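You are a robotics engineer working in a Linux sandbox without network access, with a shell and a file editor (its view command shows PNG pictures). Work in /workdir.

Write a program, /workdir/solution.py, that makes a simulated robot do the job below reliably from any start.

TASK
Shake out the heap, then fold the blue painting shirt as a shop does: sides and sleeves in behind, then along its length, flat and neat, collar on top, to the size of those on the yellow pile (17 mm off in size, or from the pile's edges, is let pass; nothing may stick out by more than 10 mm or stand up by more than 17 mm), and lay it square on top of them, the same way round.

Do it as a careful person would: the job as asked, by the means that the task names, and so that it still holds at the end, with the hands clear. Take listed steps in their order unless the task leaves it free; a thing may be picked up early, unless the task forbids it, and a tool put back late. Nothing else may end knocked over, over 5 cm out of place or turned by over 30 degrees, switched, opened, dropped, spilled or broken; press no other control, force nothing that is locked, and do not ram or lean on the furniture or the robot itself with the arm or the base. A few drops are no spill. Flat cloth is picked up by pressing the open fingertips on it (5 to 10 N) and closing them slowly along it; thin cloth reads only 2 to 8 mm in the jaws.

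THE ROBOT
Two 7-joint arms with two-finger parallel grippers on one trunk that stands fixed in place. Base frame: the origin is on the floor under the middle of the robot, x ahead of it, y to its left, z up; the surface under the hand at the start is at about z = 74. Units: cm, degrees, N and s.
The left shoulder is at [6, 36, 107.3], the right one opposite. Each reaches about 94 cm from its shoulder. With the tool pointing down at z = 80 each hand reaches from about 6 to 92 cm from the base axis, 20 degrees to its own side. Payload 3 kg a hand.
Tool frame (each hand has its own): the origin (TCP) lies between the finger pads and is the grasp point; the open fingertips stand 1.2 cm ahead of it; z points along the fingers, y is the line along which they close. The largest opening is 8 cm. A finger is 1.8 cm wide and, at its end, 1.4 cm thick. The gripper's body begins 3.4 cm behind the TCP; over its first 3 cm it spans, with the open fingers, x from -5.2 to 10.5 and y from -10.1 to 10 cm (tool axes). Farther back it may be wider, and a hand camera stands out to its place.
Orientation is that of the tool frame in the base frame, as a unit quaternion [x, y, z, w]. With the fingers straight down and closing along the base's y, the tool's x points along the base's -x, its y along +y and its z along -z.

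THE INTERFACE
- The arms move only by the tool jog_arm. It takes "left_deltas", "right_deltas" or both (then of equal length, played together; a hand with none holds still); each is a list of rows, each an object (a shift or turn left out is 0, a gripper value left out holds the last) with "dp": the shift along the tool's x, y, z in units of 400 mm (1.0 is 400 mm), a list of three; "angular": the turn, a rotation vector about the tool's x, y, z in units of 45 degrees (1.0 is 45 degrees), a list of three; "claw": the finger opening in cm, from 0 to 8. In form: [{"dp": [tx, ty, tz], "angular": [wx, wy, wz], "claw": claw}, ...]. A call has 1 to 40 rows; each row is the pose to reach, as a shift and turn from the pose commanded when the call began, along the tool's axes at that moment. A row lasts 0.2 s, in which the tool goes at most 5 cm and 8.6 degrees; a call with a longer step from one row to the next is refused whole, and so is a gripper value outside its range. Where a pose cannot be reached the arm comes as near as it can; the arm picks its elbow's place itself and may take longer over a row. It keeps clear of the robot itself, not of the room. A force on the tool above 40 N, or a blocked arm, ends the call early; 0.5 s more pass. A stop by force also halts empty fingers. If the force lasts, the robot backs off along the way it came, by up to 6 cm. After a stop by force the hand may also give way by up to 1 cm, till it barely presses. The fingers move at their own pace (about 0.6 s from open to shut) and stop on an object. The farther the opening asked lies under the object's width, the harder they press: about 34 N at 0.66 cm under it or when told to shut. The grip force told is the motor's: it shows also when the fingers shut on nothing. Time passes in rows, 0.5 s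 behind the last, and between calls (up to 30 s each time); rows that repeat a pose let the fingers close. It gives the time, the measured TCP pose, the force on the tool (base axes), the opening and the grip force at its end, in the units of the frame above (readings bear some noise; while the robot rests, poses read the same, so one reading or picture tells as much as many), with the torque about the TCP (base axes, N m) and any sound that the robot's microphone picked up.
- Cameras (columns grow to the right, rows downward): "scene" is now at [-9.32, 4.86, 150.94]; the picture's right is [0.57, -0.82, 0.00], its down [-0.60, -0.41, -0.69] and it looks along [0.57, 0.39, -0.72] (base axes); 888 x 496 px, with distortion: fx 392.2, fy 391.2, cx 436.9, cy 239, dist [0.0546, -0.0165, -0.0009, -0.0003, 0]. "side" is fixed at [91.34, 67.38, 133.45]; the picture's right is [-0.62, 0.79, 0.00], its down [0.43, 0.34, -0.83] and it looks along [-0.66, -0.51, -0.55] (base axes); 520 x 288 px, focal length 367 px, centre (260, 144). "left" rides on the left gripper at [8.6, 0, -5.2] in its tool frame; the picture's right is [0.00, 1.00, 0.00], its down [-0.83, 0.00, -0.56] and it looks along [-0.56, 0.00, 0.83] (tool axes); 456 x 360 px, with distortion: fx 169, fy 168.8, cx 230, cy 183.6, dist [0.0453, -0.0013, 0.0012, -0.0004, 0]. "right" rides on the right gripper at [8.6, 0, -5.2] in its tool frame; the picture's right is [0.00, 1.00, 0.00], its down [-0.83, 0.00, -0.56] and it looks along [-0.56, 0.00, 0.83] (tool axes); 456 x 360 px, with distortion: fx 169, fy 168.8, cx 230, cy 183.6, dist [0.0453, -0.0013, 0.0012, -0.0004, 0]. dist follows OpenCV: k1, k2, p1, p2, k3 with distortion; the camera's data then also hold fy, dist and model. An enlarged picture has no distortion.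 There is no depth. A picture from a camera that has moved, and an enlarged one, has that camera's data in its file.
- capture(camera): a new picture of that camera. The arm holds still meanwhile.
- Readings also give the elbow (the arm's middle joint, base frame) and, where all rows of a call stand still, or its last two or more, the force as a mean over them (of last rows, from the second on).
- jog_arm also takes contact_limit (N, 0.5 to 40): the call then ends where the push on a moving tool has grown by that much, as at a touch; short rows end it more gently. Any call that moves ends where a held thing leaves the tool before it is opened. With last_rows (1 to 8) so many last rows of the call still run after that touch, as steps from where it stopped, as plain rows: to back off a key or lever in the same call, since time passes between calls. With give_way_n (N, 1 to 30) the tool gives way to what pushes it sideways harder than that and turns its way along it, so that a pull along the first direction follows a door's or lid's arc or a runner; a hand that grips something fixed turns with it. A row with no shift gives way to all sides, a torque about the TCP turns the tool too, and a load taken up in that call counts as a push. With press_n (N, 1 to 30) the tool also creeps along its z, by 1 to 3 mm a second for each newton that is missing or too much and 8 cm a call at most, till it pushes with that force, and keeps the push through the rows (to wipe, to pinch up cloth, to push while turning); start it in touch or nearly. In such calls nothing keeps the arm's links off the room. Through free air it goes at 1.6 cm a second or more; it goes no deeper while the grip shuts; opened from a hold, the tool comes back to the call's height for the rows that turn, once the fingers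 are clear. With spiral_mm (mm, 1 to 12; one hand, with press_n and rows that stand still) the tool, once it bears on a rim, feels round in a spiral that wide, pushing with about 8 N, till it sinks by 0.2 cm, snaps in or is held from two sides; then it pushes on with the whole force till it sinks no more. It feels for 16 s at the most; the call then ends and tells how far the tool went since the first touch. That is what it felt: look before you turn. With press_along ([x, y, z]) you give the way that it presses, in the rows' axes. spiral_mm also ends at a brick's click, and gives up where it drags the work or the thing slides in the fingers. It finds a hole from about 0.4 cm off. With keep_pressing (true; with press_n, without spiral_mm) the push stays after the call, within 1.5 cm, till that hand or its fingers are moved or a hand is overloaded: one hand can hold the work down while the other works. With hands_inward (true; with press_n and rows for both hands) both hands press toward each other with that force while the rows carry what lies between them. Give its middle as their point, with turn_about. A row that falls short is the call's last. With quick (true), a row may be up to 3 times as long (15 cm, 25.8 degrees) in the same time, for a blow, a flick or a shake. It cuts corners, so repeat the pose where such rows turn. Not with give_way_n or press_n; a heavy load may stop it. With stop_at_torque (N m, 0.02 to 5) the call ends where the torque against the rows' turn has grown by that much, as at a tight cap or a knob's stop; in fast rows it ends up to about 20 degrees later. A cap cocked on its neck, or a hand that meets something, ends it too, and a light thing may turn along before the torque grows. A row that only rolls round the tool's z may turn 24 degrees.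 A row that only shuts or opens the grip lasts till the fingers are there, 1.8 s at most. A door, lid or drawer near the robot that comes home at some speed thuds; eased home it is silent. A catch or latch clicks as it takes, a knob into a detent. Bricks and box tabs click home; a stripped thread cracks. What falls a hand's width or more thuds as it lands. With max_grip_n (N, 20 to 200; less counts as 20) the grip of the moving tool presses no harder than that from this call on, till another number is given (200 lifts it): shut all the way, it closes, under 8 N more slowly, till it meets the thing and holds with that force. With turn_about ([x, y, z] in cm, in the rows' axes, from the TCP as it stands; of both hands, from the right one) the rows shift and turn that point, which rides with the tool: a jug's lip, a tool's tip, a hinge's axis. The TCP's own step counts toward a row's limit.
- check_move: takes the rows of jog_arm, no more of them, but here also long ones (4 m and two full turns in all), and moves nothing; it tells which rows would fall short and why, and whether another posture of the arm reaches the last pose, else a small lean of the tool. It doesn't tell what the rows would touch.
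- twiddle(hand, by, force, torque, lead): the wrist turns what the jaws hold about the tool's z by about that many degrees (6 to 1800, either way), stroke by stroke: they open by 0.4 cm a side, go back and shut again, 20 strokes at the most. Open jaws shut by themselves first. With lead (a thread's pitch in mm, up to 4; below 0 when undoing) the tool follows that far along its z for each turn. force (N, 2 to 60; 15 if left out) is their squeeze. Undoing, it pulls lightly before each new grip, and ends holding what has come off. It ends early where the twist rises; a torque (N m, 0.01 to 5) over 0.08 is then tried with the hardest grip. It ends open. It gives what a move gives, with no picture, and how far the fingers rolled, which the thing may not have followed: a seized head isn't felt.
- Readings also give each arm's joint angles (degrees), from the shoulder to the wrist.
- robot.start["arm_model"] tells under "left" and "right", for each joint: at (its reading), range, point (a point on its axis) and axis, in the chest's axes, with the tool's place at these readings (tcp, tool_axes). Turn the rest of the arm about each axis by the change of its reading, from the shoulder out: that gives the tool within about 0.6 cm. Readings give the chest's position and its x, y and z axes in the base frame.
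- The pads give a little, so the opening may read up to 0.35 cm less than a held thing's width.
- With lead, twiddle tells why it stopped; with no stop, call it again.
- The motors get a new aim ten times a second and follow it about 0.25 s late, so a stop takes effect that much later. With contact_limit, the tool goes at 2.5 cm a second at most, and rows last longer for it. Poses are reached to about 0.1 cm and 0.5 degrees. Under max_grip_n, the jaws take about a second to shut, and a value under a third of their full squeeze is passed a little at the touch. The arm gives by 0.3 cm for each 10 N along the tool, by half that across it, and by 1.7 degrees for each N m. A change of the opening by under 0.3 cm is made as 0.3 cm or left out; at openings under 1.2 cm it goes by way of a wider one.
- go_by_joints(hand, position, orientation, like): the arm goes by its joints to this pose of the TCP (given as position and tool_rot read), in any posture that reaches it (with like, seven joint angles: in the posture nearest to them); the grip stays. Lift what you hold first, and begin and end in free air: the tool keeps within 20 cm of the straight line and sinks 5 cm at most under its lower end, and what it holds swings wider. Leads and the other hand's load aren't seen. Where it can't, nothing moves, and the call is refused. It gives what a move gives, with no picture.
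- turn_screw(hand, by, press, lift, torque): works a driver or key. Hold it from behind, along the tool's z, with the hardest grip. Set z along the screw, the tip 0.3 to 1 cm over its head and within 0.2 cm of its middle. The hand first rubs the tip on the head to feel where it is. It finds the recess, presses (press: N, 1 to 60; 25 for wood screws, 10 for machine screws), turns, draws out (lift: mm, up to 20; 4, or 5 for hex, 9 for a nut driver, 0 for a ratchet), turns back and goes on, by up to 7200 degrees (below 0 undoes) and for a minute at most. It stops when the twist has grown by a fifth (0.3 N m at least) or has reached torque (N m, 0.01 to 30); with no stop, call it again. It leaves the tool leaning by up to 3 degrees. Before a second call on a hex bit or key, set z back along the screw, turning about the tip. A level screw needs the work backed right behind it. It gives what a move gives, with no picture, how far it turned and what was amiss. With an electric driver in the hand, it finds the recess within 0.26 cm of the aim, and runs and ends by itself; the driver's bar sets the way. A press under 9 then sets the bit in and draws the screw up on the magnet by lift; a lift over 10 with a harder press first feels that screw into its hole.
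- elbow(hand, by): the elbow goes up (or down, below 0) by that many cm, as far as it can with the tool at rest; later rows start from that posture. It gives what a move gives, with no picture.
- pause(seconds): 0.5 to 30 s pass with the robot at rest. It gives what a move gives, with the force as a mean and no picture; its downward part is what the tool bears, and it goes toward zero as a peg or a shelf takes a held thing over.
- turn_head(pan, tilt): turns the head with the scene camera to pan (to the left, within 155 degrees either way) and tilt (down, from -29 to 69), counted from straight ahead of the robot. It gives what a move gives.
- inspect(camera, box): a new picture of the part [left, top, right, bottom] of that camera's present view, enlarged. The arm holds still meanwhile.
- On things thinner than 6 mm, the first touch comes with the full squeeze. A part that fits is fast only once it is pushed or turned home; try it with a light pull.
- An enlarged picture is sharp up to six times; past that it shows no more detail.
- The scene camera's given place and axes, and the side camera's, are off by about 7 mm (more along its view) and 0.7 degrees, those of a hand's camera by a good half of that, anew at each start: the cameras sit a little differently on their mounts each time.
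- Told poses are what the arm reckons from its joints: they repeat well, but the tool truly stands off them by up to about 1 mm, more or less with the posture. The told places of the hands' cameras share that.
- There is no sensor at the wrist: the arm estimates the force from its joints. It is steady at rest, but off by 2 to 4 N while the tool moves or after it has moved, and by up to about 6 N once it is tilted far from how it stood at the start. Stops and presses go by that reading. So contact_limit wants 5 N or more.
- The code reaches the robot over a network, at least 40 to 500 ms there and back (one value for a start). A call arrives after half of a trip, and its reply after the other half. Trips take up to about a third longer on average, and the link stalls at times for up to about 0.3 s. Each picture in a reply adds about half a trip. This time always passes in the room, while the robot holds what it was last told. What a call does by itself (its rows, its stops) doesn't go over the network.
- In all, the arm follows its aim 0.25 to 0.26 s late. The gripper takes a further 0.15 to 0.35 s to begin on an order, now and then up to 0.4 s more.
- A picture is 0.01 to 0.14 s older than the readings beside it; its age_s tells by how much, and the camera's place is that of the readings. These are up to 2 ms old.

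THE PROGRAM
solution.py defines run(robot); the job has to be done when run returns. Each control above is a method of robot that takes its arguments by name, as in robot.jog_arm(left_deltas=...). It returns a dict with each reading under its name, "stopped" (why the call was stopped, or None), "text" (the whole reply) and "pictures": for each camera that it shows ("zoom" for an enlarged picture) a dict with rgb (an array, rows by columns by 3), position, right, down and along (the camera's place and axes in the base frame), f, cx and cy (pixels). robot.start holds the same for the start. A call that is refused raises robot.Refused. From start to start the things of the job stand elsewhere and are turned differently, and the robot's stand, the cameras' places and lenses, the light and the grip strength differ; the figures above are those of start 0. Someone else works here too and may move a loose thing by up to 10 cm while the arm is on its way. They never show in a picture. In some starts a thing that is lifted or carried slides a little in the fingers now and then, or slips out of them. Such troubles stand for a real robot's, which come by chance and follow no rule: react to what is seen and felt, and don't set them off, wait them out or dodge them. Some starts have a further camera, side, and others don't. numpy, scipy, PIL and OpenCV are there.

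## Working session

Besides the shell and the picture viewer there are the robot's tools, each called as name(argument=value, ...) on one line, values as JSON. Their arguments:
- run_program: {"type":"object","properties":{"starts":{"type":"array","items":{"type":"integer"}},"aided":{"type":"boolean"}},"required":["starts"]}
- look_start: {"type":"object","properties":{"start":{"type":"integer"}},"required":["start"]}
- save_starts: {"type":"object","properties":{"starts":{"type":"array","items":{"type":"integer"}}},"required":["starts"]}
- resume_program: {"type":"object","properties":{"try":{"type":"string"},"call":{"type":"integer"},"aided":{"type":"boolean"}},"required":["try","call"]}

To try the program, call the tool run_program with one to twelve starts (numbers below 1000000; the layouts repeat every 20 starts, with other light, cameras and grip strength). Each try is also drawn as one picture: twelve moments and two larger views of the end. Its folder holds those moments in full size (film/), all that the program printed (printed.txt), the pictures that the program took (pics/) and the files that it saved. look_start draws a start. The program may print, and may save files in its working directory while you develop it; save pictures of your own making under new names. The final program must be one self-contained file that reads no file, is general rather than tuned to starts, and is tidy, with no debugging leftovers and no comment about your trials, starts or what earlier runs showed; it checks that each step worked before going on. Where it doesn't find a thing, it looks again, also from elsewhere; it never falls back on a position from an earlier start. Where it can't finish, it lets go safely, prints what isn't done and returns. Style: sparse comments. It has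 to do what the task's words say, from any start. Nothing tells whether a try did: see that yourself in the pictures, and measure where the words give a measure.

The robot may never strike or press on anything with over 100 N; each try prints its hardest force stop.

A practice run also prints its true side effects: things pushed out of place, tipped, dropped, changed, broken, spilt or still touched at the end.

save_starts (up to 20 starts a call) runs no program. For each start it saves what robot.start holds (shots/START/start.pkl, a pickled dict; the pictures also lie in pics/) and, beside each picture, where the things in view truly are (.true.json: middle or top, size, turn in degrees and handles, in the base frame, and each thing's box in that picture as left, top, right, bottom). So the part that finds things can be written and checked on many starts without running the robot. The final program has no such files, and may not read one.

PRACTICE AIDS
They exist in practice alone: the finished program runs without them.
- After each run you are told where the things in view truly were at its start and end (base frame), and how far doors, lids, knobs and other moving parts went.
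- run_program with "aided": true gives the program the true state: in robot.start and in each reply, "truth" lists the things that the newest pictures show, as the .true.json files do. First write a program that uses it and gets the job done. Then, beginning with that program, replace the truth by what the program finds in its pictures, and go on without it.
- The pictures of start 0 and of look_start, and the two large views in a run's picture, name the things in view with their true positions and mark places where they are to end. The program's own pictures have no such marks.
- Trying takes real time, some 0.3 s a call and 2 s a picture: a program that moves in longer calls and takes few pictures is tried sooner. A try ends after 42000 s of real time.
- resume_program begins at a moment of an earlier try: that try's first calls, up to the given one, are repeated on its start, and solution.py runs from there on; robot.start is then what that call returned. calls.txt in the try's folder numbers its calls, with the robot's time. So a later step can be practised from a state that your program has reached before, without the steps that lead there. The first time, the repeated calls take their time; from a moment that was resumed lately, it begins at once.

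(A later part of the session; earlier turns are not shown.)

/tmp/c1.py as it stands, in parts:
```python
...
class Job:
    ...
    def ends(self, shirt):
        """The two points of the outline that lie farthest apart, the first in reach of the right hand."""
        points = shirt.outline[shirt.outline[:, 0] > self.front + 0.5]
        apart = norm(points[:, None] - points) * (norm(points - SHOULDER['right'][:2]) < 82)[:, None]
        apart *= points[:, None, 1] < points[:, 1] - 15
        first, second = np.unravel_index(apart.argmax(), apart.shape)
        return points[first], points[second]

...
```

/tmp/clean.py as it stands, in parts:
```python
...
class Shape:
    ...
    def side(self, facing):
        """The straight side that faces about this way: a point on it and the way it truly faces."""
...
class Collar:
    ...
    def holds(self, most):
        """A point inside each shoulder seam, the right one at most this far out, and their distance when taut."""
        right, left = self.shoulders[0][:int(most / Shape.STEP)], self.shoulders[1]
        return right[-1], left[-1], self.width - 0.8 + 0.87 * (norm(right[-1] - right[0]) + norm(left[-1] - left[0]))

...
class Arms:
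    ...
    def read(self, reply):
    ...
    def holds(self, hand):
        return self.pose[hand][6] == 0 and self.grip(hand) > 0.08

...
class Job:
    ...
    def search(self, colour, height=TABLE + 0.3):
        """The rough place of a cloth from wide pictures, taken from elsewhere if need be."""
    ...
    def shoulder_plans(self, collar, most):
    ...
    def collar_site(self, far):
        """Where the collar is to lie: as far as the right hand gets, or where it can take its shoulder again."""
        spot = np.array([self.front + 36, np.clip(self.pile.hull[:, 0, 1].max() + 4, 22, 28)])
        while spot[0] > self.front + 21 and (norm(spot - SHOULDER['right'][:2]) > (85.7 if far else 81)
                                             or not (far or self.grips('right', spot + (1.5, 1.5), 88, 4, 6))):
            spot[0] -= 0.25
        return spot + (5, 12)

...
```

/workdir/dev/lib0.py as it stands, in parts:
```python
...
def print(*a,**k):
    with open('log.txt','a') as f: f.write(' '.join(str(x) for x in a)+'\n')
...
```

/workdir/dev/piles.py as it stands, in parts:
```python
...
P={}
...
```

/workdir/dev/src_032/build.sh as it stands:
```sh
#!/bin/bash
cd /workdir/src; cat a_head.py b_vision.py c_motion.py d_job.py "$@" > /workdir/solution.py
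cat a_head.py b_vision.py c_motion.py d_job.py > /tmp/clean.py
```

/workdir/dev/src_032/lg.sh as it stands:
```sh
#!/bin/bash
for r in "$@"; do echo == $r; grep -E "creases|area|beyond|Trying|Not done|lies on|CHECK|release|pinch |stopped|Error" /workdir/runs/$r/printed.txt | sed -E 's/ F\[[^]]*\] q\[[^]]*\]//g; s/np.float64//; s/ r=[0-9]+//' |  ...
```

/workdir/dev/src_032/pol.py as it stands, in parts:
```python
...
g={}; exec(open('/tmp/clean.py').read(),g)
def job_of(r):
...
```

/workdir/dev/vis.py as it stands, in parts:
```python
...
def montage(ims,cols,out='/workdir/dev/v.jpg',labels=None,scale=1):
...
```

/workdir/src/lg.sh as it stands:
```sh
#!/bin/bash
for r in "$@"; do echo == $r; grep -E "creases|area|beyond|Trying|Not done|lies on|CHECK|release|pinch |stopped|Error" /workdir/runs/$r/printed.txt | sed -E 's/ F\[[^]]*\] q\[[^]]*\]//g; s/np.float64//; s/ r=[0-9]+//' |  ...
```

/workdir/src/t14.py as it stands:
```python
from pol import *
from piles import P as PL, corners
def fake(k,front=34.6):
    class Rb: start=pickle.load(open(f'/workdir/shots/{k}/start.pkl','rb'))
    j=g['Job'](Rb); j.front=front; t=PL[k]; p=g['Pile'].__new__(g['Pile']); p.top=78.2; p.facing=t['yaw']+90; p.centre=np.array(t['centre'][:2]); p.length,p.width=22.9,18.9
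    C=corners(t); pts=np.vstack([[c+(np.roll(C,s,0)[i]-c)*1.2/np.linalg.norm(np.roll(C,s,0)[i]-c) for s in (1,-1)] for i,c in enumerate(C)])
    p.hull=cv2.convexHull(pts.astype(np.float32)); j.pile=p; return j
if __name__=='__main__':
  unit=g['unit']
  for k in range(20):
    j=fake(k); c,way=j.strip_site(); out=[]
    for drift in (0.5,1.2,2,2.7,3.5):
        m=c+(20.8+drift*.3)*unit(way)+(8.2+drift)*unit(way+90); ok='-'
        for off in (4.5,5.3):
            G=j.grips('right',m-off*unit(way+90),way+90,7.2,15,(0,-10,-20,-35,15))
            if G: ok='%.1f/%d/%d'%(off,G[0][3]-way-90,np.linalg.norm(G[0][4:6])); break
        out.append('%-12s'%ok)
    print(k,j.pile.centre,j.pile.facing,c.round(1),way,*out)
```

```bash
cd /workdir; ls; ls runs 2>/dev/null | tail -20; src/lg.sh 033_start58 033_start60 033_start68 033_start41 2>&1 | head -150
```

```text
dev
keep
pics
runs
shots
solution.py
src
start0
028_start18
028_start19
028_start3
029_start0
030_start20
030_start28
030_start37
030_start38
031_start21
031_start26
031_start33
031_start57
032_start27
032_start40
032_start48
032_start77
033_start41
033_start58
033_start60
033_start68
== 033_start58
#12 t=25.8 survey/see_pile/feel_height | l [60.7,8.4,79.2] w3.00 | r [60.0,-28.0,100.0] w7.99 stopped in row 22 (left hand): the force on the tool changed by as much as w
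   area 302 spots 6 collar None loose ((13.6), False, [4.5, 7.75], [47.0, 38.0], -171)
#18 t=45.6 trail/pinch | l [52.6,47.6,75.6] w0.30 | r [60.0,-28.0,100.0] w7.99 
#23 t=63.5 trail/release | l [42.2,25.7,85.5] w3.99 | r [60.0,-28.0,100.0] w7.99 
   area 674 spots 13 collar None loose ((14.0), False, [8.5, 8.5], [40.0, 40.0], -184)
#28 t=80.9 spread/pinch | l [55.0,71.2,75.4] w0.33 | r [41.2,25.5,75.5] w0.40 
#33 t=97.8 spread/release | l [40.0,69.5,85.4] w3.99 | r [40.0,22.7,85.3] w3.96 
   area 966 spots 11 collar 1.9 loose ((1.9), True, [8.5, 8.5], [62.0, 32.0], -44)
#38 t=122.2 lay_by_shoulders/pinch | l [67.0,43.8,75.5] w0.46 | r [54.1,28.2,75.4] w0.36 
#42 t=136.7 lay_by_shoulders/release | l [61.4,47.3,82.2] w4.03 | r [61.5,26.2,83.6] w4.03 
   area 994 spots 14 collar 2.7 loose ((2.7), True, [7.75, 8.5], [66.0, 34.0], -2)
   creases 11
#47 t=163.3 lay_by_shoulders/pinch | l [63.1,46.8,75.5] w0.26 | r [60.3,24.0,75.4] w0.40 
#51 t=176.9 lay_by_shoulders/release | l [70.8,47.4,82.1] w3.96 | r [67.4,23.8,85.4] w3.96 
   area 1249 spots 15 collar 1.5 loose ((1.5), True, [8.5, 8.5], [74.0, 35.0], -2)
   creases 11
#56 t=195.2 tug/pinch | l [71.3,35.0,75.4] w0.26 | r [59.9,-27.9,100.0] w7.95 
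#58 t=199.4 tug/release | l [79.1,35.0,81.4] w3.96 | r [60.0,-27.8,100.0] w7.95 
   area 1328 spots 13 collar 4.5 loose ((4.5), True, [8.5, 8.5], [82.0, 35.0], 0)
   area 1329 spots 12 collar 4.4 loose ((4.4), True, [8.5, 8.5], [82.0, 35.0], 0)
#65 t=214.4 fold_first_side/fold_behind/pinch | l [79.1,28.7,75.4] w0.40 | r [39.8,32.0,75.4] w0.43 
#67 t=221.6 fold_first_side/fold_behind/release | l [77.7,19.4,83.9] w3.50 | r [38.0,19.7,84.0] w3.53 
#72 t=234.3 fold_second_side/fold_behind/pinch | l [77.3,35.1,75.4] w0.36 | r [38.0,35.3,75.4] w0.36 
#74 t=240.7 fold_second_side/fold_behind/release | l [77.5,38.3,84.1] w3.46 | r [37.9,38.5,83.9] w3.56 
#81 t=263.8 lay_on_pile/pinch | l [58.0,33.4,75.8] w0.66 | r [57.7,24.0,75.7] w0.73 
   beyond [[-0.1, -0.5], [0.2, 0.4]] step 0.4
   beyond [[0.2, -0.3], [-0.1, 0.1]] step 0.3
   beyond [[0.2, -0.2], [-0.0, -0.0]] step 0.3
   beyond: accepted
The folded shirt lies on the pile.
== 033_start60
#12 t=28.9 survey/see_pile/feel_height | l [59.0,9.8,79.2] w2.96 | r [60.0,-28.0,100.0] w7.99 stopped in row 23 (left hand): the force on the tool changed by as much as w
   area 308 spots 5 collar None loose ((15.9), False, [4.25, 7.5], [48.0, 38.0], -172)
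#18 t=55.5 trail/pinch | l [52.9,47.6,75.7] w0.30 | r [60.0,-28.0,100.0] w7.99 
#23 t=74.3 trail/release | l [41.8,25.7,85.6] w4.00 | r [60.0,-28.0,100.0] w7.99 
   area 499 spots 8 collar None loose ((20.4), False, [5.75, 8.5], [53.0, 67.0], -262)
#28 t=93.2 spread/pinch | l [60.4,64.2,75.8] w0.41 | r [41.5,25.0,75.7] w0.41 
#30 t=101.2 spread/pull_taut | l [68.5,65.6,117.6] w0.41 | r [60.0,19.4,117.6] w0.37 stopped in row 10 (left hand): the force on the tool changed by as much as was asked;
#33 t=110.8 spread/release | l [40.3,66.3,85.3] w4.00 | r [40.0,22.7,85.1] w3.96 
   area 948 spots 0 collar None loose ((24.4), False, [3.75, 3.5], [39.0, 59.0], -174)
#38 t=137.3 spread/pinch | l [64.5,61.2,75.6] w0.41 | r [40.0,22.5,75.7] w0.37 
#43 t=157.3 spread/release | l [40.0,69.1,85.2] w3.96 | r [40.1,23.0,85.3] w4.03 
   area 649 spots 1 collar None loose None
#48 t=173.1 trail/pinch | l [65.8,55.1,75.6] w0.26 | r [60.1,-28.0,100.2] w7.99 
#52 t=189.6 trail/release | l [42.0,25.9,85.3] w3.96 | r [60.2,-27.9,100.1] w7.99 
   area 697 spots 6 collar 2.4 loose ((2.4), True, [7.75, 8.5], [38.0, 51.0], -193)
#57 t=209.4 trail/pinch | l [53.3,69.1,75.7] w0.44 | r [59.9,-28.0,100.0] w7.99 
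#61 t=227.9 trail/release | l [42.1,25.9,85.5] w4.00 | r [60.0,-28.0,100.0] w7.99 
   area 468 spots 1 collar 3.6 loose ((3.6), True, [7.75, 8.5], [54.0, 46.0], -16)
#66 t=247.7 lay_by_shoulders/pinch | l [51.8,58.6,76.2] w0.37 | r [49.0,38.1,76.0] w0.44 
#70 t=263.3 lay_by_shoulders/release | l [57.9,49.6,82.1] w3.96 | r [58.4,29.2,83.5] w4.00 
   area 876 spots 9 collar 2.1 loose ((2.1), True, [8.5, 8.5], [64.0, 38.0], 0)
   creases 29
#75 t=284.3 lay_by_shoulders/pinch | l [58.8,50.1,75.9] w0.37 | r [58.0,27.0,75.7] w0.41 
#79 t=299.4 lay_by_shoulders/release | l [65.9,50.6,82.2] w3.96 | r [63.9,26.3,84.7] w4.00 
   area 1224 spots 14 collar 2.1 loose ((2.1), True, [8.25, 8.5], [72.0, 38.0], 2)
   creases 3
#84 t=318.6 tug/pinch | l [69.6,37.8,75.6] w0.22 | r [60.0,-28.0,100.0] w7.99 
#86 t=323.2 tug/release | l [79.8,37.9,81.3] w4.03 | r [60.0,-28.0,100.0] w7.99 
   area 1381 spots 12 collar 3.8 loose ((3.8), True, [8.25, 8.5], [83.0, 38.0], 0)
   area 1380 spots 13 collar 3.6 loose ((3.6), True, [7.75, 8.5], [83.0, 38.0], 0)
#93 t=340.8 fold_first_side/fold_behind/pinch | l [80.1,30.8,75.6] w0.37 | r [41.2,31.4,75.6] w0.41 
#95 t=348.4 fold_first_side/fold_behind/release | l [77.9,23.3,83.7] w3.48 | r [38.8,22.1,83.8] w3.51 
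#100 t=363.0 fold_second_side/fold_behind/pinch | l [78.0,38.2,75.6] w0.55 | r [38.2,37.0,75.6] w0.33 
#102 t=369.8 fold_second_side/fold_behind/release | l [77.8,41.6,75.9] w3.55 | r [37.9,39.5,75.9] w3.55 
Trying again, as the left hand fell short.
#103 t=372.0 recover/let_go/release | l [77.9,41.6,83.9] w3.96 | r [37.9,39.4,83.8] w4.03 
#108 t=387.6 fold_second_side/fold_behind/pinch | l [78.5,39.0,75.7] w0.44 | r [39.8,37.1,75.8] w0.37 
#110 t=394.5 fold_second_side/fold_behind/release | l [78.7,42.5,83.9] w3.51 | r [39.2,39.7,83.8] w3.55 
#117 t=418.2 lay_on_pile/pinch | l [58.2,36.4,76.1] w1.07 | r [58.7,27.2,75.8] w1.07 stopped in row 14 (right hand): the held thing left the tool; the commanded pose is n
Trying again, as a move was stopped: stopped in row 14 (right hand): the held thing left the tool; the commanded pose is now the measured one.
#118 t=420.5 recover/let_go/release | l [58.1,36.5,83.9] w3.96 | r [58.8,27.1,83.6] w3.96 
#125 t=445.2 lay_on_pile/pinch | l [56.4,36.0,76.0] w0.93 | r [57.4,26.6,75.8] w0.85 
   beyond [[0.3, -0.3], [1.5, -0.9]] step 0.6
   beyond [[0.6, -0.1], [1.1, -1.1]] step 0.4
   beyond [[0.5, 0.0], [1.0, -1.1]] step 0.3
   beyond: accepted
The folded shirt lies on the pile.
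== 033_start68
#12 t=25.8 survey/see_pile/feel_height | l [58.0,9.8,79.2] w2.99 | r [60.0,-28.0,100.0] w8.00 stopped in row 23 (left hand): the force on the tool changed by as much as w
   area 289 spots 6 collar None loose ((15.9), False, [7.0, 7.75], [66.0, 43.0], 29)
#17 t=42.2 trail/pinch | l [62.2,30.6,75.6] w0.37 | r [60.0,-28.0,100.0] w8.00 
#21 t=56.9 trail/release | l [42.1,28.0,85.4] w3.96 | r [60.0,-28.0,100.0] w8.00 
   area 575 spots 8 collar None loose None
#26 t=74.2 spread/pinch | l [52.9,72.8,75.4] w0.29 | r [42.2,28.5,75.6] w0.36 
#31 t=92.7 spread/release | l [40.4,71.5,85.2] w3.96 | r [40.2,24.8,85.4] w4.04 
   area 973 spots 9 collar 2.5 loose ((2.5), True, [8.5, 8.5], [62.0, 33.0], -43)
#36 t=113.4 lay_by_shoulders/pinch | l [67.0,45.1,75.5] w0.31 | r [53.6,29.2,75.5] w0.40 
#40 t=127.8 lay_by_shoulders/release | l [59.0,49.6,82.1] w3.98 | r [59.3,28.6,83.5] w3.96 
   area 838 spots 11 collar 2.2 loose ((2.2), True, [6.5, 8.5], [64.0, 37.0], 0)
   creases 22
#45 t=146.4 tug/pinch | l [61.4,36.7,75.4] w0.28 | r [59.8,-28.0,99.9] w7.96 
#47 t=151.0 tug/release | l [78.7,36.6,81.6] w3.97 | r [59.8,-27.9,99.9] w7.96 
   area 1238 spots 11 collar 3.5 loose ((3.5), True, [7.5, 8.5], [81.0, 37.0], 1)
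   area 1236 spots 11 collar 3.1 loose ((3.1), True, [7.75, 8.5], [81.0, 37.0], 1)
#54 t=165.8 fold_first_side/fold_behind/pinch | l [77.1,30.0,75.4] w0.37 | r [38.7,32.7,75.6] w0.41 
#56 t=173.0 fold_first_side/fold_behind/release | l [77.4,22.6,83.9] w3.47 | r [38.9,21.5,84.0] w3.50 
#61 t=184.6 fold_second_side/fold_behind/pinch | l [76.6,39.5,75.4] w0.34 | r [38.4,37.2,75.6] w0.34 
#63 t=191.1 fold_second_side/fold_behind/release | l [76.8,42.4,83.8] w3.54 | r [38.3,40.4,83.8] w3.54 
#70 t=215.6 lay_on_pile/pinch | l [57.7,37.2,75.9] w0.68 | r [57.6,27.9,75.7] w0.70 
   beyond [[0.6, 0.4], [-0.1, 0.3]] step 2.2
Not done: a layer sticks out of the folded shirt.
== 033_start41
#12 t=28.0 survey/see_pile/feel_height | l [68.0,8.8,79.0] w3.02 | r [60.0,-28.0,100.0] w8.00 stopped in row 23 (left hand): the force on the tool changed by as much as w
   area 297 spots 7 collar None loose ((19.7), False, [8.5, 8.5], [53.0, 49.0], -262)
#17 t=43.8 trail/pinch | l [62.5,30.2,75.5] w0.38 | r [60.0,-28.0,100.0] w8.00 
#21 t=59.3 trail/release | l [41.5,23.0,85.3] w4.03 | r [60.0,-28.0,100.0] w8.00 
   area 630 spots 12 collar None loose None
#26 t=77.5 spread/pinch | l [51.4,69.7,75.4] w0.32 | r [41.1,22.6,75.6] w0.35 
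#31 t=95.5 spread/release | l [39.7,69.3,85.3] w4.00 | r [39.5,23.0,85.5] w4.00 
   area 1005 spots 10 collar 2.9 loose ((2.9), True, [8.5, 8.5], [63.0, 31.0], -43)
#36 t=113.9 lay_by_shoulders/pinch | l [67.7,43.6,75.5] w0.32 | r [54.8,27.6,75.6] w0.38 
#40 t=127.6 lay_by_shoulders/release | l [61.2,47.7,82.2] w3.97 | r [61.8,26.4,83.3] w3.97 
   area 907 spots 14 collar 2.2 loose ((2.2), True, [8.0, 8.5], [66.0, 35.0], 0)
   creases 12
#45 t=148.2 lay_by_shoulders/pinch | l [61.3,47.4,75.6] w0.32 | r [59.6,23.9,75.6] w0.38 
#49 t=163.3 lay_by_shoulders/release | l [69.5,47.7,82.2] w4.00 | r [67.3,23.7,85.2] w3.97 
   area 1251 spots 12 collar 2.1 loose ((2.1), True, [8.5, 8.5], [74.0, 35.0], -2)
   creases 35
#54 t=181.5 spread/pinch | l [35.9,52.5,75.7] w0.38 | r [57.8,21.1,75.6] w0.41 
#56 t=191.8 spread/pull_taut | l [68.4,66.3,117.7] w0.43 | r [59.4,19.2,117.8] w0.41 stopped in row 22 (left hand): the force on the tool changed by as much as was asked;
#59 t=202.1 spread/release | l [39.8,67.4,85.2] w3.97 | r [39.5,22.8,85.1] w4.00 
   area 997 spots 10 collar 6.9 loose ((6.9), True, [8.5, 8.5], [61.0, 32.0], -44)
#64 t=227.3 lay_by_shoulders/pinch | l [65.1,43.7,75.5] w0.29 | r [53.4,26.2,75.6] w0.41 
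#68 t=240.9 lay_by_shoulders/release | l [63.0,46.3,82.1] w3.97 | r [63.6,25.6,83.9] w4.00 
   area 1036 spots 11 collar 1.4 loose ((1.4), True, [5.75, 8.5], [68.0, 34.0], -1)
   creases 29
#73 t=259.0 tug/pinch | l [65.2,34.4,75.4] w0.29 | r [60.2,-28.1,99.9] w8.00 
#75 t=263.5 tug/release | l [79.1,34.4,81.3] w3.97 | r [60.2,-28.1,99.9] w8.00 
   area 1263 spots 13 collar 5.6 loose ((5.6), True, [8.5, 8.5], [81.0, 34.0], -7)
   area 1262 spots 13 collar 5.1 loose ((5.1), True, [8.5, 8.5], [81.0, 34.0], -8)
#82 t=278.4 fold_first_side/fold_behind/pinch | l [76.0,27.4,75.4] w0.26 | r [39.6,30.7,75.6] w0.32 
#84 t=285.9 fold_first_side/fold_behind/release | l [77.8,23.0,83.8] w3.54 | r [39.1,20.4,84.0] w3.51 
Trying again, as the first side is not folded in.
Trying again, as the first side is not folded in.
Not done: the first side is not folded in.
```

```bash
cd /workdir/src; cat t20.py; ./build.sh z_dev.py y_all.py; PYTHONPATH=. python3 t20.py $(ls ../runs | grep -E '^(02[4-9]|03)') 2>&1 | tail -50; PYTHONPATH=.:../dev python3 t14.py
```

```text
from pol import *
import json
from scipy.spatial.transform import Rotation as R
for r in sys.argv[1:]:
    j,E,pic=job_of(r); G={}; exec(open(f'/workdir/runs/{r}/solution.py').read(),G); J=G['Job'](j.robot); J.front=j.front; J.camera_error=j.camera_error
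    for e0,e in zip([e for e in E if 'lay_on_pile/see_pile' in e[1]],[e for e in E if 'measure_strip' in e[1]]):
        J.pile=G['Pile'](G['find_cloth'](pic(e0[0]),'yellow',j.front,76.0),78.0)
        sh=G['find_cloth'](pic(e[0]),'blue',j.front); J.see_shirt=lambda p:sh; J.see_pile=lambda:None
        m=J.measure_strip(np.array([59,32]),0); way=m[-3]
        class X(Exception): pass
        def d(plans):
            for gr,rest in plans:
                print(r,e[0],'w %.1f'%m[-2],'twist %.0f tilt %.0f / %.0f'%(gr['right'][3]-way-90,np.linalg.norm(gr['right'][4:6]),np.linalg.norm(gr['left'][4:6])),'off %.1f'%np.linalg.norm(G['fingertips'](gr['right'])-m[0]),'pile w %.1f'%J.pile.width); break
            raise X
        J.descend=d
        try: J.lay_on_pile(np.array([59,32]),0)
        except X: pass
Traceback (most recent call last):
  File "/workdir/src/t20.py", line 1, in <module>
    from pol import *
  File "/workdir/src/pol.py", line 2, in <module>
    from seq import *
  File "/workdir/src/seq.py", line 2, in <module>
    from v import *
  File "/workdir/src/v.py", line 2, in <module>
    from vis import load,ortho,montage
  File "/workdir/dev/vis.py", line 1, in <module>
    import numpy as np, cv2, pickle, json
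ModuleNotFoundError: No module named 'cv2'Traceback (most recent call last):
  File "/workdir/src/t14.py", line 1, in <module>
    from pol import *
  File "/workdir/src/pol.py", line 2, in <module>
    from seq import *
  File "/workdir/src/seq.py", line 2, in <module>
    from v import *
  File "/workdir/src/v.py", line 2, in <module>
    from vis import load,ortho,montage
  File "/workdir/dev/vis.py", line 1, in <module>
    import numpy as np, cv2, pickle, json
ModuleNotFoundError: No module named 'cv2'
```

```bash
cd /workdir/src; cat seq.py fin.py t15.py; ls ../runs/033_start68 ../runs/033_start68/pics | head -80; sed -n 1,12p ../runs/033_start68/calls.txt
```

```text
import sys,re,ast
from v import *
def looks(r):
    """(picture number, tag, truth line, notes) for each inspect / capture right"""
    L=open(f'/workdir/runs/{r}/printed.txt').read().split('\n'); files=sorted(f for f in os.listdir(f'/workdir/runs/{r}/pics') if f.endswith('png'))
    ev=[(i,l) for i,l in enumerate(L) if re.match(r'  #\d+ (inspect|capture|snap)',l)]
    files=files[len(files)-len(ev):]; out=[]; 
    for (i,l),f in zip(ev,files):
        t=[x for x in L[:i] if x.startswith('#')]; t=t[-1].split()[1] if t else ''
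        out.append((int(f[:3]),l.split(None,1)[1],L[i+1] if 'truth' in L[i+1] else '',t,l.split()[0]))
    return out
def draw(r,e,box=(28,88,12,80),s=5):
    im=O(r,e[0],box=box,s=s)
    m=re.search(r'own_corners=(\S+) neck=(\S+)',e[2])
    if m:
        for p,c,n in zip(ast.literal_eval(m[1])+[ast.literal_eval(m[2])],[(255,0,0)]*2+[(255,255,0)]*2+[(0,255,0)],'HHSSN'):
            cv2.putText(im,n,(int((box[3]-p[1])*s)-4,int((box[1]-p[0])*s)+4),0,.45,c,2)
    return im
if __name__=='__main__':
    ims=[];lab=[]
    for r in sys.argv[2:]:
        for e in looks(r):
            if re.search(sys.argv[1],e[1]): ims.append(draw(r,e)); lab.append(f'{r[-7:]} p{e[0]} {e[4]} {e[3]} {e[1].split("/")[-1][:8]}')
    montage(ims,6,labels=lab)
"""Final packets: python3 fin.py runs..."""
from seq import *
ims=[];lab=[]
for r in sys.argv[1:]:
    E=looks(r); res=[e for e in E if '_result' in e[1]]; st=[e for e in E if 'stereo' in e[1]]; k=int(r.split('start')[1])%20
    if not res: continue
    ms=[e for e in E if 'measure_strip' in e[1]][-1]
    ims.append(draw(r,ms,box=(32,84,2,54),s=9)); lab.append(r+' strip')
    for e in (res[0],res[-1]): ims.append(onpile(r,e[0],s=14)); lab.append(f'p{e[0]}')
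    if st:
        im,H=hmap(P(r,st[0][0]),P(r,st[1][0]),PL[k]['centre'],78,83); ims.append(im); lab.append('med %.1f p99 %.1f'%(np.median(H),np.percentile(H,99)))
    else: ims.append(ims[-1]*0); lab.append('')
montage(ims,4,labels=lab)
from pol import *
from piles import P as PL
for r in sys.argv[1:]:
    j,E,pic=job_of(r); t=PL[int(r.split('start')[1])%20]; print(r,'true',t['centre'][:2],t['yaw']+90,'err',j.camera_error.round(2))
    for e in E:
        if 'see_pile/look' in e[1]:
            p=g['Pile'](g['find_cloth'](pic(e[0]),'yellow',j.front,76.2),78.2); print('  ',e[3],p.centre.round(1),round(p.facing,1),round(p.length,1),round(p.width,1))
../runs/033_start68:
calls.txt
film
film.png
pics
printed.txt
solution.py

../runs/033_start68/pics:
000_left.json
000_left.png
000_right.json
000_right.png
000_scene.json
000_scene.png
000_side.json
000_side.png
005_zoom.json
005_zoom.png
009_zoom.json
009_zoom.png
010_left.json
010_left.png
013_zoom.json
013_zoom.png
018_zoom.json
018_zoom.png
031_zoom.json
031_zoom.png
046_zoom.json
046_zoom.png
059_zoom.json
059_zoom.png
068_zoom.json
068_zoom.png
070_zoom.json
070_zoom.png
079_zoom.json
079_zoom.png
087_zoom.json
087_zoom.png
089_zoom.json
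089_zoom.png
100_zoom.json
100_zoom.png
102_zoom.json
102_zoom.png
105_zoom.json
105_zoom.png
107_zoom.json
107_zoom.png
1 1.2 s turn_head
2 6.0 s jog_arm
3 7.7 s jog_arm
4 7.7 s inspect
5 12.4 s jog_arm
6 14.4 s jog_arm
7 14.5 s inspect
8 15.4 s capture
9 18.1 s jog_arm
10 18.1 s inspect
11 20.6 s jog_arm
12 25.8 s jog_arm
```

```bash
cd /workdir/src; echo $PYTHONPATH; python3 t14.py; for r in $(ls ../runs | grep -E '^(03[1-3])'); do python3 t20.py $r 2>&1 | tail -2; done
```

```text
0 [59.2 10.1] 23.0 [37.5 23.2] 2 -            -            4.5/-35/18   4.5/-35/18   5.3/-35/18  
1 [68.3  8.8] 4.0 [38.1 20.8] 4 4.5/-35/15   4.5/-35/15   4.5/-35/15   4.5/-35/16   4.5/0/23    
2 [56.6  4. ] -31.0 [36.8 20. ] 0 4.5/0/7      4.5/0/7      4.5/15/15    4.5/15/16    4.5/0/15    
3 [64.2  7.7] -2.0 [37.5 20. ] 2 4.5/0/7      4.5/0/7      4.5/-35/7    5.3/-35/7    -           
4 [51.2  3.4] 3.0 [36.8 20. ] 0 4.5/0/7      4.5/0/14     4.5/0/15     4.5/0/15     4.5/0/15    
5 [63.9  7.5] 3.0 [37.5 20.2] 2 4.5/-10/7    4.5/0/7      5.3/-10/7    4.5/-35/15   4.5/-35/15  
6 [51.2  1.7] -11.0 [36.8 20. ] 0 4.5/0/15     4.5/0/15     4.5/0/15     4.5/0/15     4.5/0/15    
7 [61.8 -0.9] 6.0 [36.8 20. ] 0 4.5/0/15     4.5/0/15     4.5/0/15     4.5/0/15     4.5/0/15    
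8 [58.3  9.6] -17.0 [36.8 23.2] 0 5.3/-10/6    -            -            -            -           
9 [68.7  7.2] -16.0 [36.8 20.5] 0 4.5/0/7      4.5/0/7      4.5/-10/15   4.5/-10/15   4.5/-10/15  
10 [62.6  5.8] 5.0 [36.8 20. ] 0 4.5/0/7      4.5/0/7      4.5/0/7      4.5/-20/14   4.5/0/15    
11 [64.4  0.3] 3.0 [36.8 20. ] 0 4.5/0/15     4.5/0/15     4.5/0/15     4.5/0/15     4.5/0/15    
12 [51.5  1.3] -7.0 [36.8 20. ] 0 4.5/0/15     4.5/0/15     4.5/0/15     4.5/0/15     4.5/0/15    
13 [66.2  7.1] -27.0 [36.8 21.8] 0 4.5/-10/6    4.5/-20/14   4.5/-20/14   4.5/-20/14   4.5/-20/17  
14 [62.4  2.3] -1.0 [36.8 20. ] 0 4.5/0/15     4.5/0/15     4.5/0/15     4.5/0/15     4.5/0/15    
15 [63.7  7.3] 13.0 [37.5 20.5] 2 4.5/-10/7    4.5/-10/7    4.5/-35/15   4.5/-20/14   4.5/0/21    
16 [57.8  6.7] -3.0 [36.8 20. ] 0 4.5/0/7      4.5/0/7      4.5/0/7      4.5/-20/7    4.5/-35/15  
17 [62.8  8.9] 23.0 [37.5 21.8] 2 4.5/-35/15   4.5/-35/15   4.5/-35/15   4.5/-20/17   4.5/-10/23  
18 [61.  8.] -11.0 [36.8 20.8] 0 4.5/0/7      4.5/-10/6    4.5/-10/6    5.3/-10/6    -           
19 [64.8  0.6] -11.0 [36.8 20. ] 0 4.5/0/15     4.5/0/15     4.5/0/15     4.5/0/15     4.5/0/15    
031_start21 103 w 17.3 twist -0 tilt 8 / 24 off 4.5 pile w 19.3
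031_start26 105 w 16.3 twist -0 tilt 15 / 19 off 3.9 pile w 18.9
031_start33 104 w 16.9 twist -10 tilt 15 / 19 off 4.3 pile w 19.2
032_start27 105 w 16.3 twist 0 tilt 15 / 19 off 3.9 pile w 18.9
032_start27 258 w 16.5 twist 0 tilt 15 / 19 off 4.1 pile w 18.9
032_start40 104 w 16.3 twist -35 tilt 15 / 19 off 3.9 pile w 19.3
032_start77 106 w 16.7 twist -10 tilt 8 / 24 off 4.1 pile w 19.0
033_start58 104 w 17.1 twist 0 tilt 8 / 24 off 4.6 pile w 19.2
033_start60 149 w 17.0 twist -35 tilt 8 / 24 off 4.5 pile w 19.5
033_start60 158 w 16.4 twist 0 tilt 8 / 24 off 4.5 pile w 19.5
033_start68 89 w 17.1 twist -35 tilt 8 / 24 off 4.5 pile w 19.9
```

```bash
cd /workdir/src; grep -nE "see_pile|CHECK|front" ../runs/033_start41/printed.txt | cut -c1-200; python3 t15.py 033_start41 033_start68 033_start60 033_start58 032_start40 032_start48 032_start77 031_start21 031_start33 031_start57; python3 seq.py 'inspect.*(see_shirt)' 033_start41 033_start68
```

```text
8:  #8 capture left survey/see_pile/search
9:#9 t=20.1 r=40 survey/see_pile/look | l [70.8,11.1,102.3] w8.00 F[0,-2,0] q[-2,8,98] | r [60.0,-28.0,100.0] w8.00 F[0,0,2] q[-4,0,52] 
10:  #10 inspect left survey/see_pile/look
11:#11 t=22.5 r=47 survey/see_pile/feel_height | l [68.2,8.9,85.2] w3.02 F[-1,-1,-1] q[-3,3,45] | r [60.0,-28.0,100.0] w8.00 F[1,0,0] q[-4,0,52] 
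12:#12 t=28.0 r=58 survey/see_pile/feel_height | l [68.0,8.8,79.0] w3.02 F[-2,-1,2] q[-3,3,40] | r [60.0,-28.0,100.0] w8.00 F[0,1,1] q[-4,0,52] stopped in row 23 (left hand): the force on the tool cha
99:front 34.19999999999996 err [0.13989984 0.16280659] pile [68.23177787  8.84563687] 4.041092 23.236858951592197 19.620432442875398 77.78999999999999
033_start41 true [68.3, 8.8] 4.0 err [0.14 0.16]
   t=20.1 [68.2  8.9] 4.1 22.9 19.4
033_start68 true [58.3, 9.6] -17.0 err [-0.02 -0.4 ]
   t=18.1 [58.   9.8] -17.2 22.4 19.1
   t=195.9 [58.1  9.8] -16.7 22.5 20.0
033_start60 true [59.2, 10.1] 23.0 err [0.02 0.01]
   t=20.9 [59.2  9.9] 22.4 23.1 19.4
   t=398.7 [59.2 10. ] 22.9 23.2 19.4
   t=425.2 [59.2 10. ] 22.6 23.2 19.4
033_start58 true [61.0, 8.0] -11.0 err [ 0.34 -0.01]
   t=18.8 [60.8  8.3] -10.8 22.8 19.1
   t=245.3 [60.9  8.2] -10.6 22.9 19.1
032_start40 true [59.2, 10.1] 23.0 err [-0.36 -0.16]
   t=18.2 [59.1 10.1] 23.0 22.9 19.2
   t=226.6 [59.1 10.1] 23.2 22.9 19.1
032_start48 true [58.3, 9.6] -17.0 err [0.55 0.27]
   t=20.4 [58.2  9.9] -17.1 22.6 19.2
   t=241.8 [58.2  9.9] -17.0 22.6 19.4
032_start77 true [62.8, 8.9] 23.0 err [0.25 0.15]
   t=22.9 [62.7  9.1] 22.4 22.2 19.0
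   t=252.0 [62.7  9.1] 22.3 22.3 19.0
031_start21 true [68.3, 8.8] 4.0 err [-0.29 -0.16]
   t=19.8 [68.2  8.7] 3.3 22.7 19.0
   t=241.7 [67.2  7.2] -2.9 22.6 19.1
031_start33 true [66.2, 7.1] -27.0 err [-0.05  0.77]
   t=18.7 [66.3  7.2] -26.8 22.9 19.1
   t=227.0 [66.3  7.3] -26.7 22.9 19.1
031_start57 true [62.8, 8.9] 23.0 err [0.25 0.18]
   t=20.8 [62.6  8.8] 22.6 23.1 19.5
```

View /workdir/dev/v.jpg

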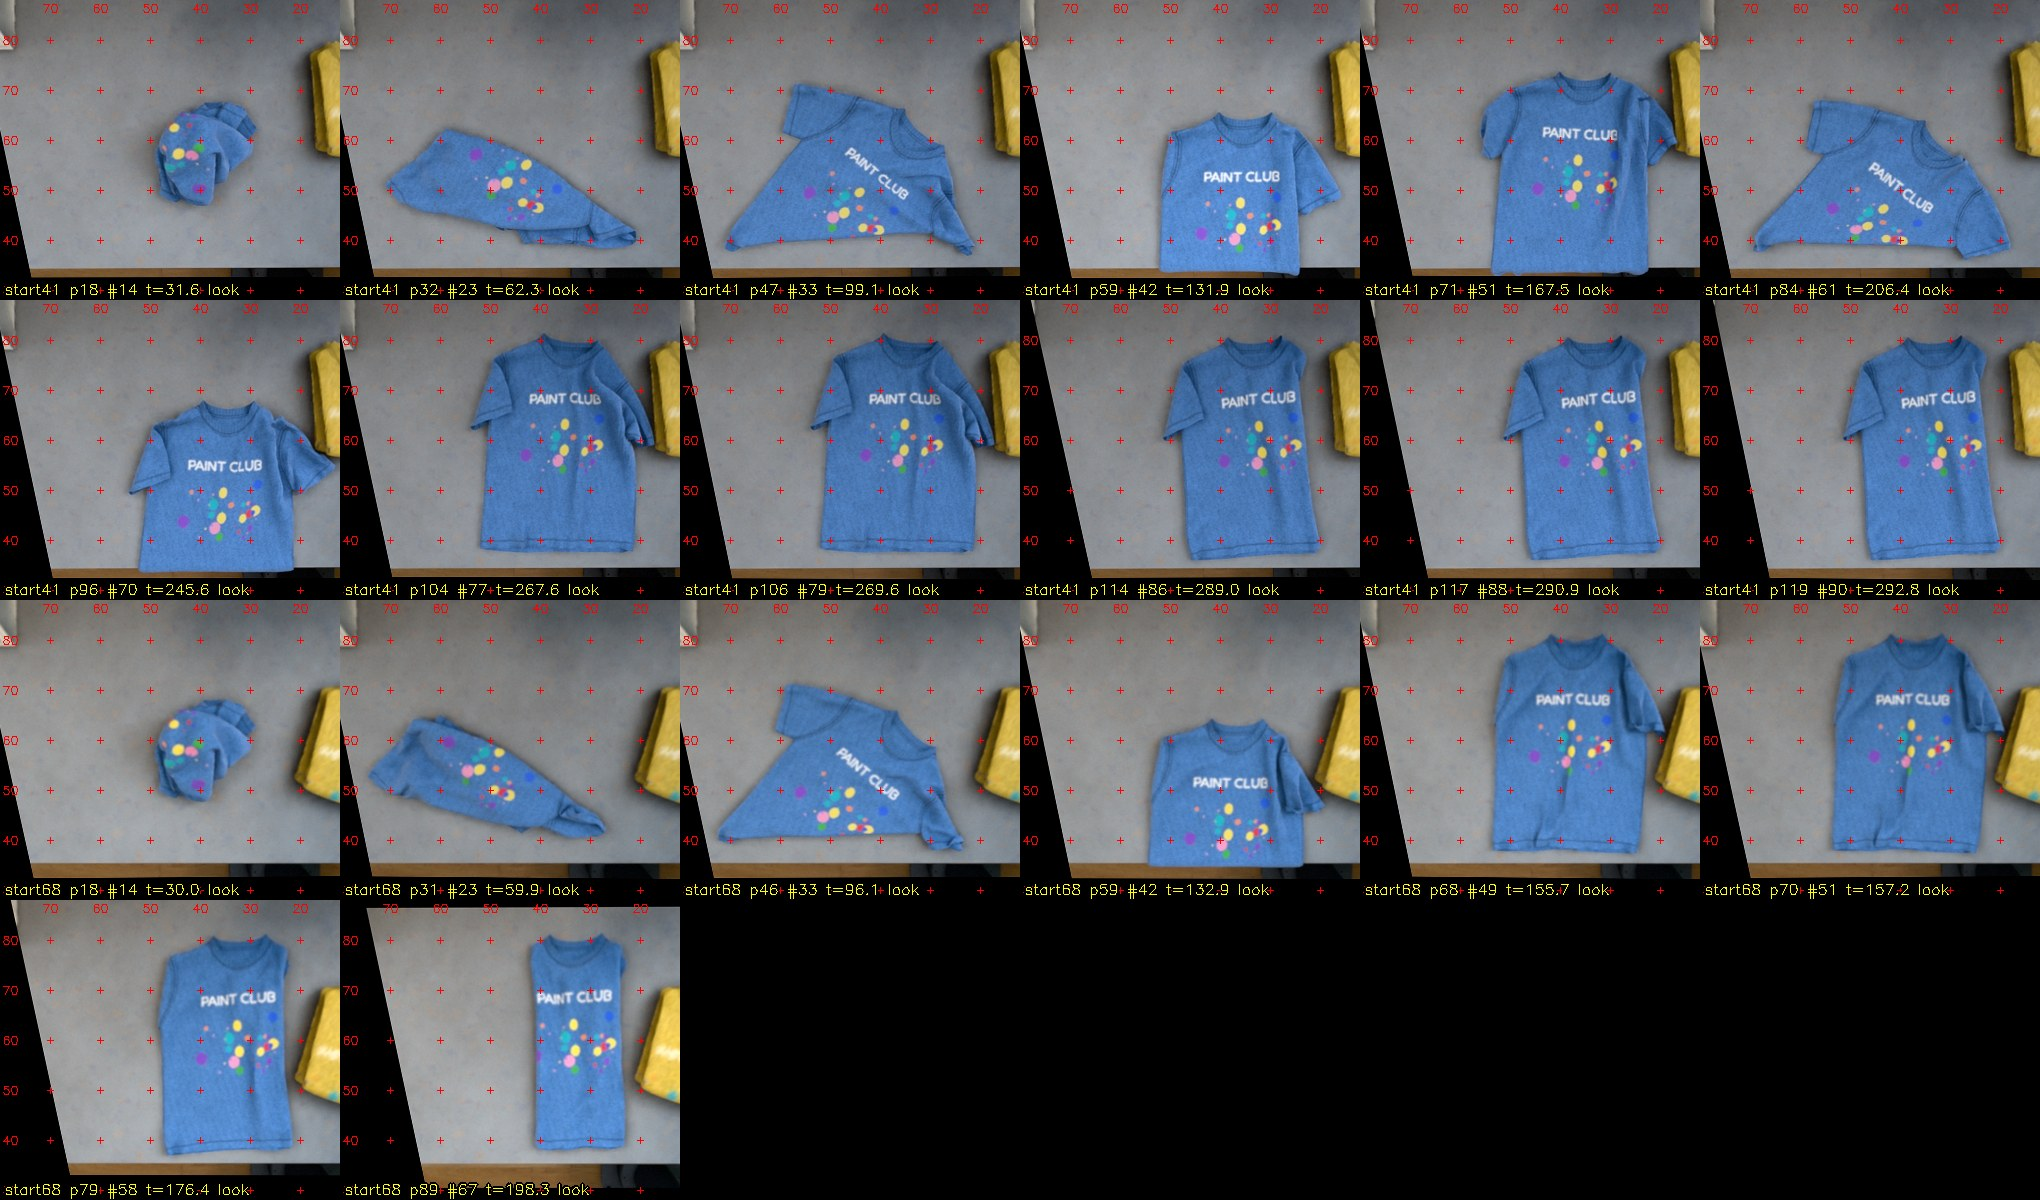

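```bash
cd /workdir/src; cat > t22.py <<'E'
from pol import *
for r in sys.argv[1:]:
    j,E,pic=job_of(r); L=open(f'/workdir/runs/{r}/printed.txt').read().split('\n'); n=0
    for e in E:
        if not re.search('inspect.*see_shirt',e[1]) or re.search('fold|measure',e[1]): continue
        i=[n for n,l in enumerate(L) if l.startswith('  '+e[4]+' ')][0]
        prev=[l for l in L[:i] if 'release' in l]
        if not prev or 'lay_by' not in prev[-1]: continue
        first=len(prev)<2 or 'lay_by' not in prev[-2]
        if not first: continue
        sh=g['find_cloth'](pic(e[0]),'blue',j.front); c=g['find_collar'](sh,16)
        if not c: print(r,e[0],'no collar'); continue
        c.face_up=True
        spot=j.collar_site(False)-(5,12); h=c.holds(9)
        pl=j.shoulder_plans(c,9)
        print(r,e[0],'spot',spot.round(1),'collar-site',(c.middle-spot-(5,12)).round(1),'hold-spot',(h[0]-spot).round(1),'span %.1f'%h[2],'plans',len(pl), pl and np.round(pl[0][0]['right'][3:6]))
E
python3 t22.py 031_start21 031_start26 031_start33 031_start57 032_start27 032_start40 032_start48 032_start77 033_start41 033_start58 033_start60 033_start68
```

```text
031_start21 61 spot [59.8 22.5] collar-site [ 1.3 -0.7] hold-spot [0.4 1.5] span 22.7 plans 6 [85.  1.  6.]
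031_start26 63 spot [62.3 22. ] collar-site [1.3 0.1] hold-spot [0.2 1.2] span 23.6 plans 6 [85.  1. 13.]
031_start33 62 spot [59.3 23.3] collar-site [ 0.9 -0.5] hold-spot [0.2 1.3] span 23.0 plans 6 [87.  0.  6.]
031_start57 64 spot [57.1 24.9] collar-site [ 1.6 -0.1] hold-spot [0.1 1.1] span 24.1 plans 6 [85.  1.  7.]
032_start27 63 spot [62.5 22. ] collar-site [ 1.4 -0.7] hold-spot [1.2 1.4] span 22.3 plans 6 [87.  1. 18.]
032_start27 221 spot [62.5 22. ] collar-site [ 0.4 -0.3] hold-spot [-0.9  0.8] span 23.5 plans 6 [83.  1.  9.]
032_start40 61 spot [55.9 26.1] collar-site [ 1.1 -0.6] hold-spot [ 0.2 -0.1] span 23.7 plans 6 [87.  0.  6.]
032_start40 170 spot [55.9 26.1] collar-site [0.5 0. ] hold-spot [-0.6  0.5] span 24.1 plans 6 [86.  0.  6.]
032_start48 60 spot [57.3 24.8] collar-site [ 1.5 -0.5] hold-spot [0.4 0.2] span 24.1 plans 6 [86.  0.  6.]
032_start77 64 spot [57.2 24.9] collar-site [ 2.4 -0.8] hold-spot [0.6 0.5] span 23.7 plans 6 [83.  1.  6.]
032_start77 230 spot [57.2 24.9] collar-site [ 2.4 -0.9] hold-spot [0.7 0.7] span 23.2 plans 6 [81.  1.  7.]
032_start77 261 spot [57.2 24.9] collar-site [ 2.  -1.1] hold-spot [1.4 0.5] span 22.8 plans 6 [85.  1.  6.]
033_start41 59 spot [59.4 23. ] collar-site [1.2 0.1] hold-spot [0.6 1. ] span 23.6 plans 6 [87.  0.  6.]
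033_start41 96 spot [59.4 23. ] collar-site [ 3.6 -0.6] hold-spot [4.4 2.2] span 21.1 plans 0 []
033_start58 62 spot [59.6 22.7] collar-site [ 1.7 -0.6] hold-spot [0.6 1.1] span 23.1 plans 6 [83.  1.  6.]
033_start60 100 spot [55.8 26.1] collar-site [3.1 0.4] hold-spot [2.3 0.9] span 23.9 plans 0 []
033_start68 59 spot [57.5 24.7] collar-site [ 1.3 -0.1] hold-spot [1.3 2.6] span 21.8 plans 0 []
```

```bash
cd /workdir/src; cat > t23.py <<'E'
from pol import *
from piles import P as PL
unit=g['unit']; ims=[];lab=[]
for r in sys.argv[1:]:
    j,E,pic=job_of(r); t=PL[int(r.split('start')[1])%20]
    for e in E:
        if 'see_pile/look' in e[1]:
            sh=g['find_cloth'](pic(e[0]),'yellow',j.front,76.2); p=g['Pile'](sh,78.2)
            a,b=sh.side(p.facing-90)[0],sh.side(p.facing+90)[0]; ax=g['axes_of'](p.facing); loc=(sh.outline-p.centre)@ax.T
            mid=loc[np.abs(loc[:,0])<8]; ends=loc[np.abs(loc[:,1])<7]
            print(r,e[3],'ptp %.1f %.1f'%(p.length,p.width),'fit %.1f'%((b-a)@ax[1]),'med %.1f'%(np.median(mid[mid[:,1]>0,1])-np.median(mid[mid[:,1]<0,1])),'len med %.1f'%(np.median(ends[ends[:,0]>0,0])-np.median(ends[ends[:,0]<0,0])),'dc',((p.centre-t['centre'][:2])@ax.T).round(1), 'dfit %.1f'%(((a+b)/2-t['centre'][:2])@ax[1]))
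            if r[-2:] in('68','60','41'): ims.append(cv2.resize(P(r,e[0])['rgb'],None,fx=.7,fy=.7)); lab.append(r+e[3])
montage(ims,3,labels=lab)
E
python3 t23.py 031_start21 031_start26 031_start33 031_start57 032_start27 032_start40 032_start48 032_start77 033_start41 033_start58 033_start60 033_start68
```

```text
031_start21 t=19.8 ptp 22.7 19.0 fit 18.6 med 18.6 len med 21.5 dc [-0.1 -0.1] dfit -0.1
031_start21 t=241.7 ptp 22.6 19.1 fit 18.8 med 18.9 len med 21.6 dc [-1.1 -1.7] dfit -1.7
031_start26 t=21.5 ptp 22.6 18.9 fit 18.5 med 18.5 len med 21.7 dc [-0.2 -0.2] dfit -0.2
031_start26 t=257.6 ptp 22.6 18.8 fit 18.4 med 18.5 len med 21.7 dc [-0.1 -0.1] dfit -0.1
031_start33 t=18.7 ptp 22.9 19.1 fit 18.7 med 18.8 len med 22.0 dc [0.  0.1] dfit 0.1
031_start33 t=227.0 ptp 22.9 19.1 fit 18.7 med 18.7 len med 21.9 dc [-0.   0.2] dfit 0.2
031_start57 t=20.8 ptp 23.1 19.5 fit 19.0 med 19.1 len med 22.2 dc [-0.2 -0.1] dfit -0.1
032_start27 t=22.8 ptp 22.3 18.7 fit 18.3 med 18.4 len med 21.4 dc [-0.3  0. ] dfit 0.0
032_start27 t=259.7 ptp 22.3 18.8 fit 18.3 med 18.4 len med 21.4 dc [-0.3  0.1] dfit 0.0
032_start27 t=716.8 ptp 22.3 18.8 fit 18.3 med 18.4 len med 21.4 dc [-0.3  0.1] dfit 0.1
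032_start40 t=18.2 ptp 22.9 19.2 fit 18.7 med 18.8 len med 21.9 dc [-0.1  0. ] dfit 0.0
032_start40 t=226.6 ptp 22.9 19.1 fit 18.7 med 18.8 len med 21.9 dc [-0.1  0. ] dfit 0.1
032_start48 t=20.4 ptp 22.6 19.2 fit 18.5 med 18.6 len med 21.6 dc [-0.2  0.2] dfit 0.2
032_start48 t=241.8 ptp 22.6 19.4 fit 18.5 med 18.7 len med 21.6 dc [-0.2  0.3] dfit 0.3
032_start77 t=22.9 ptp 22.2 19.0 fit 18.3 med 18.4 len med 21.4 dc [-0.1  0.2] dfit 0.2
032_start77 t=252.0 ptp 22.3 19.0 fit 18.3 med 18.4 len med 21.4 dc [-0.   0.2] dfit 0.3
033_start41 t=20.1 ptp 22.9 19.4 fit 18.8 med 18.9 len med 22.0 dc [-0.1  0.1] dfit 0.1
033_start58 t=18.8 ptp 22.8 19.1 fit 18.7 med 18.7 len med 21.8 dc [-0.2  0.2] dfit 0.3
033_start58 t=245.3 ptp 22.9 19.1 fit 18.6 med 18.7 len med 21.9 dc [-0.2  0.2] dfit 0.2
033_start60 t=20.9 ptp 23.1 19.4 fit 18.9 med 19.0 len med 22.1 dc [-0.1 -0.2] dfit -0.2
033_start60 t=398.7 ptp 23.2 19.4 fit 18.9 med 19.0 len med 22.1 dc [-0.  -0.1] dfit -0.1
033_start60 t=425.2 ptp 23.2 19.4 fit 18.9 med 19.0 len med 22.1 dc [-0.  -0.1] dfit -0.1
033_start68 t=18.1 ptp 22.4 19.1 fit 18.5 med 18.6 len med 21.5 dc [-0.3  0.1] dfit 0.1
033_start68 t=195.9 ptp 22.5 20.0 fit 18.5 med 18.7 len med 21.5 dc [-0.2  0.1] dfit 0.1
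```

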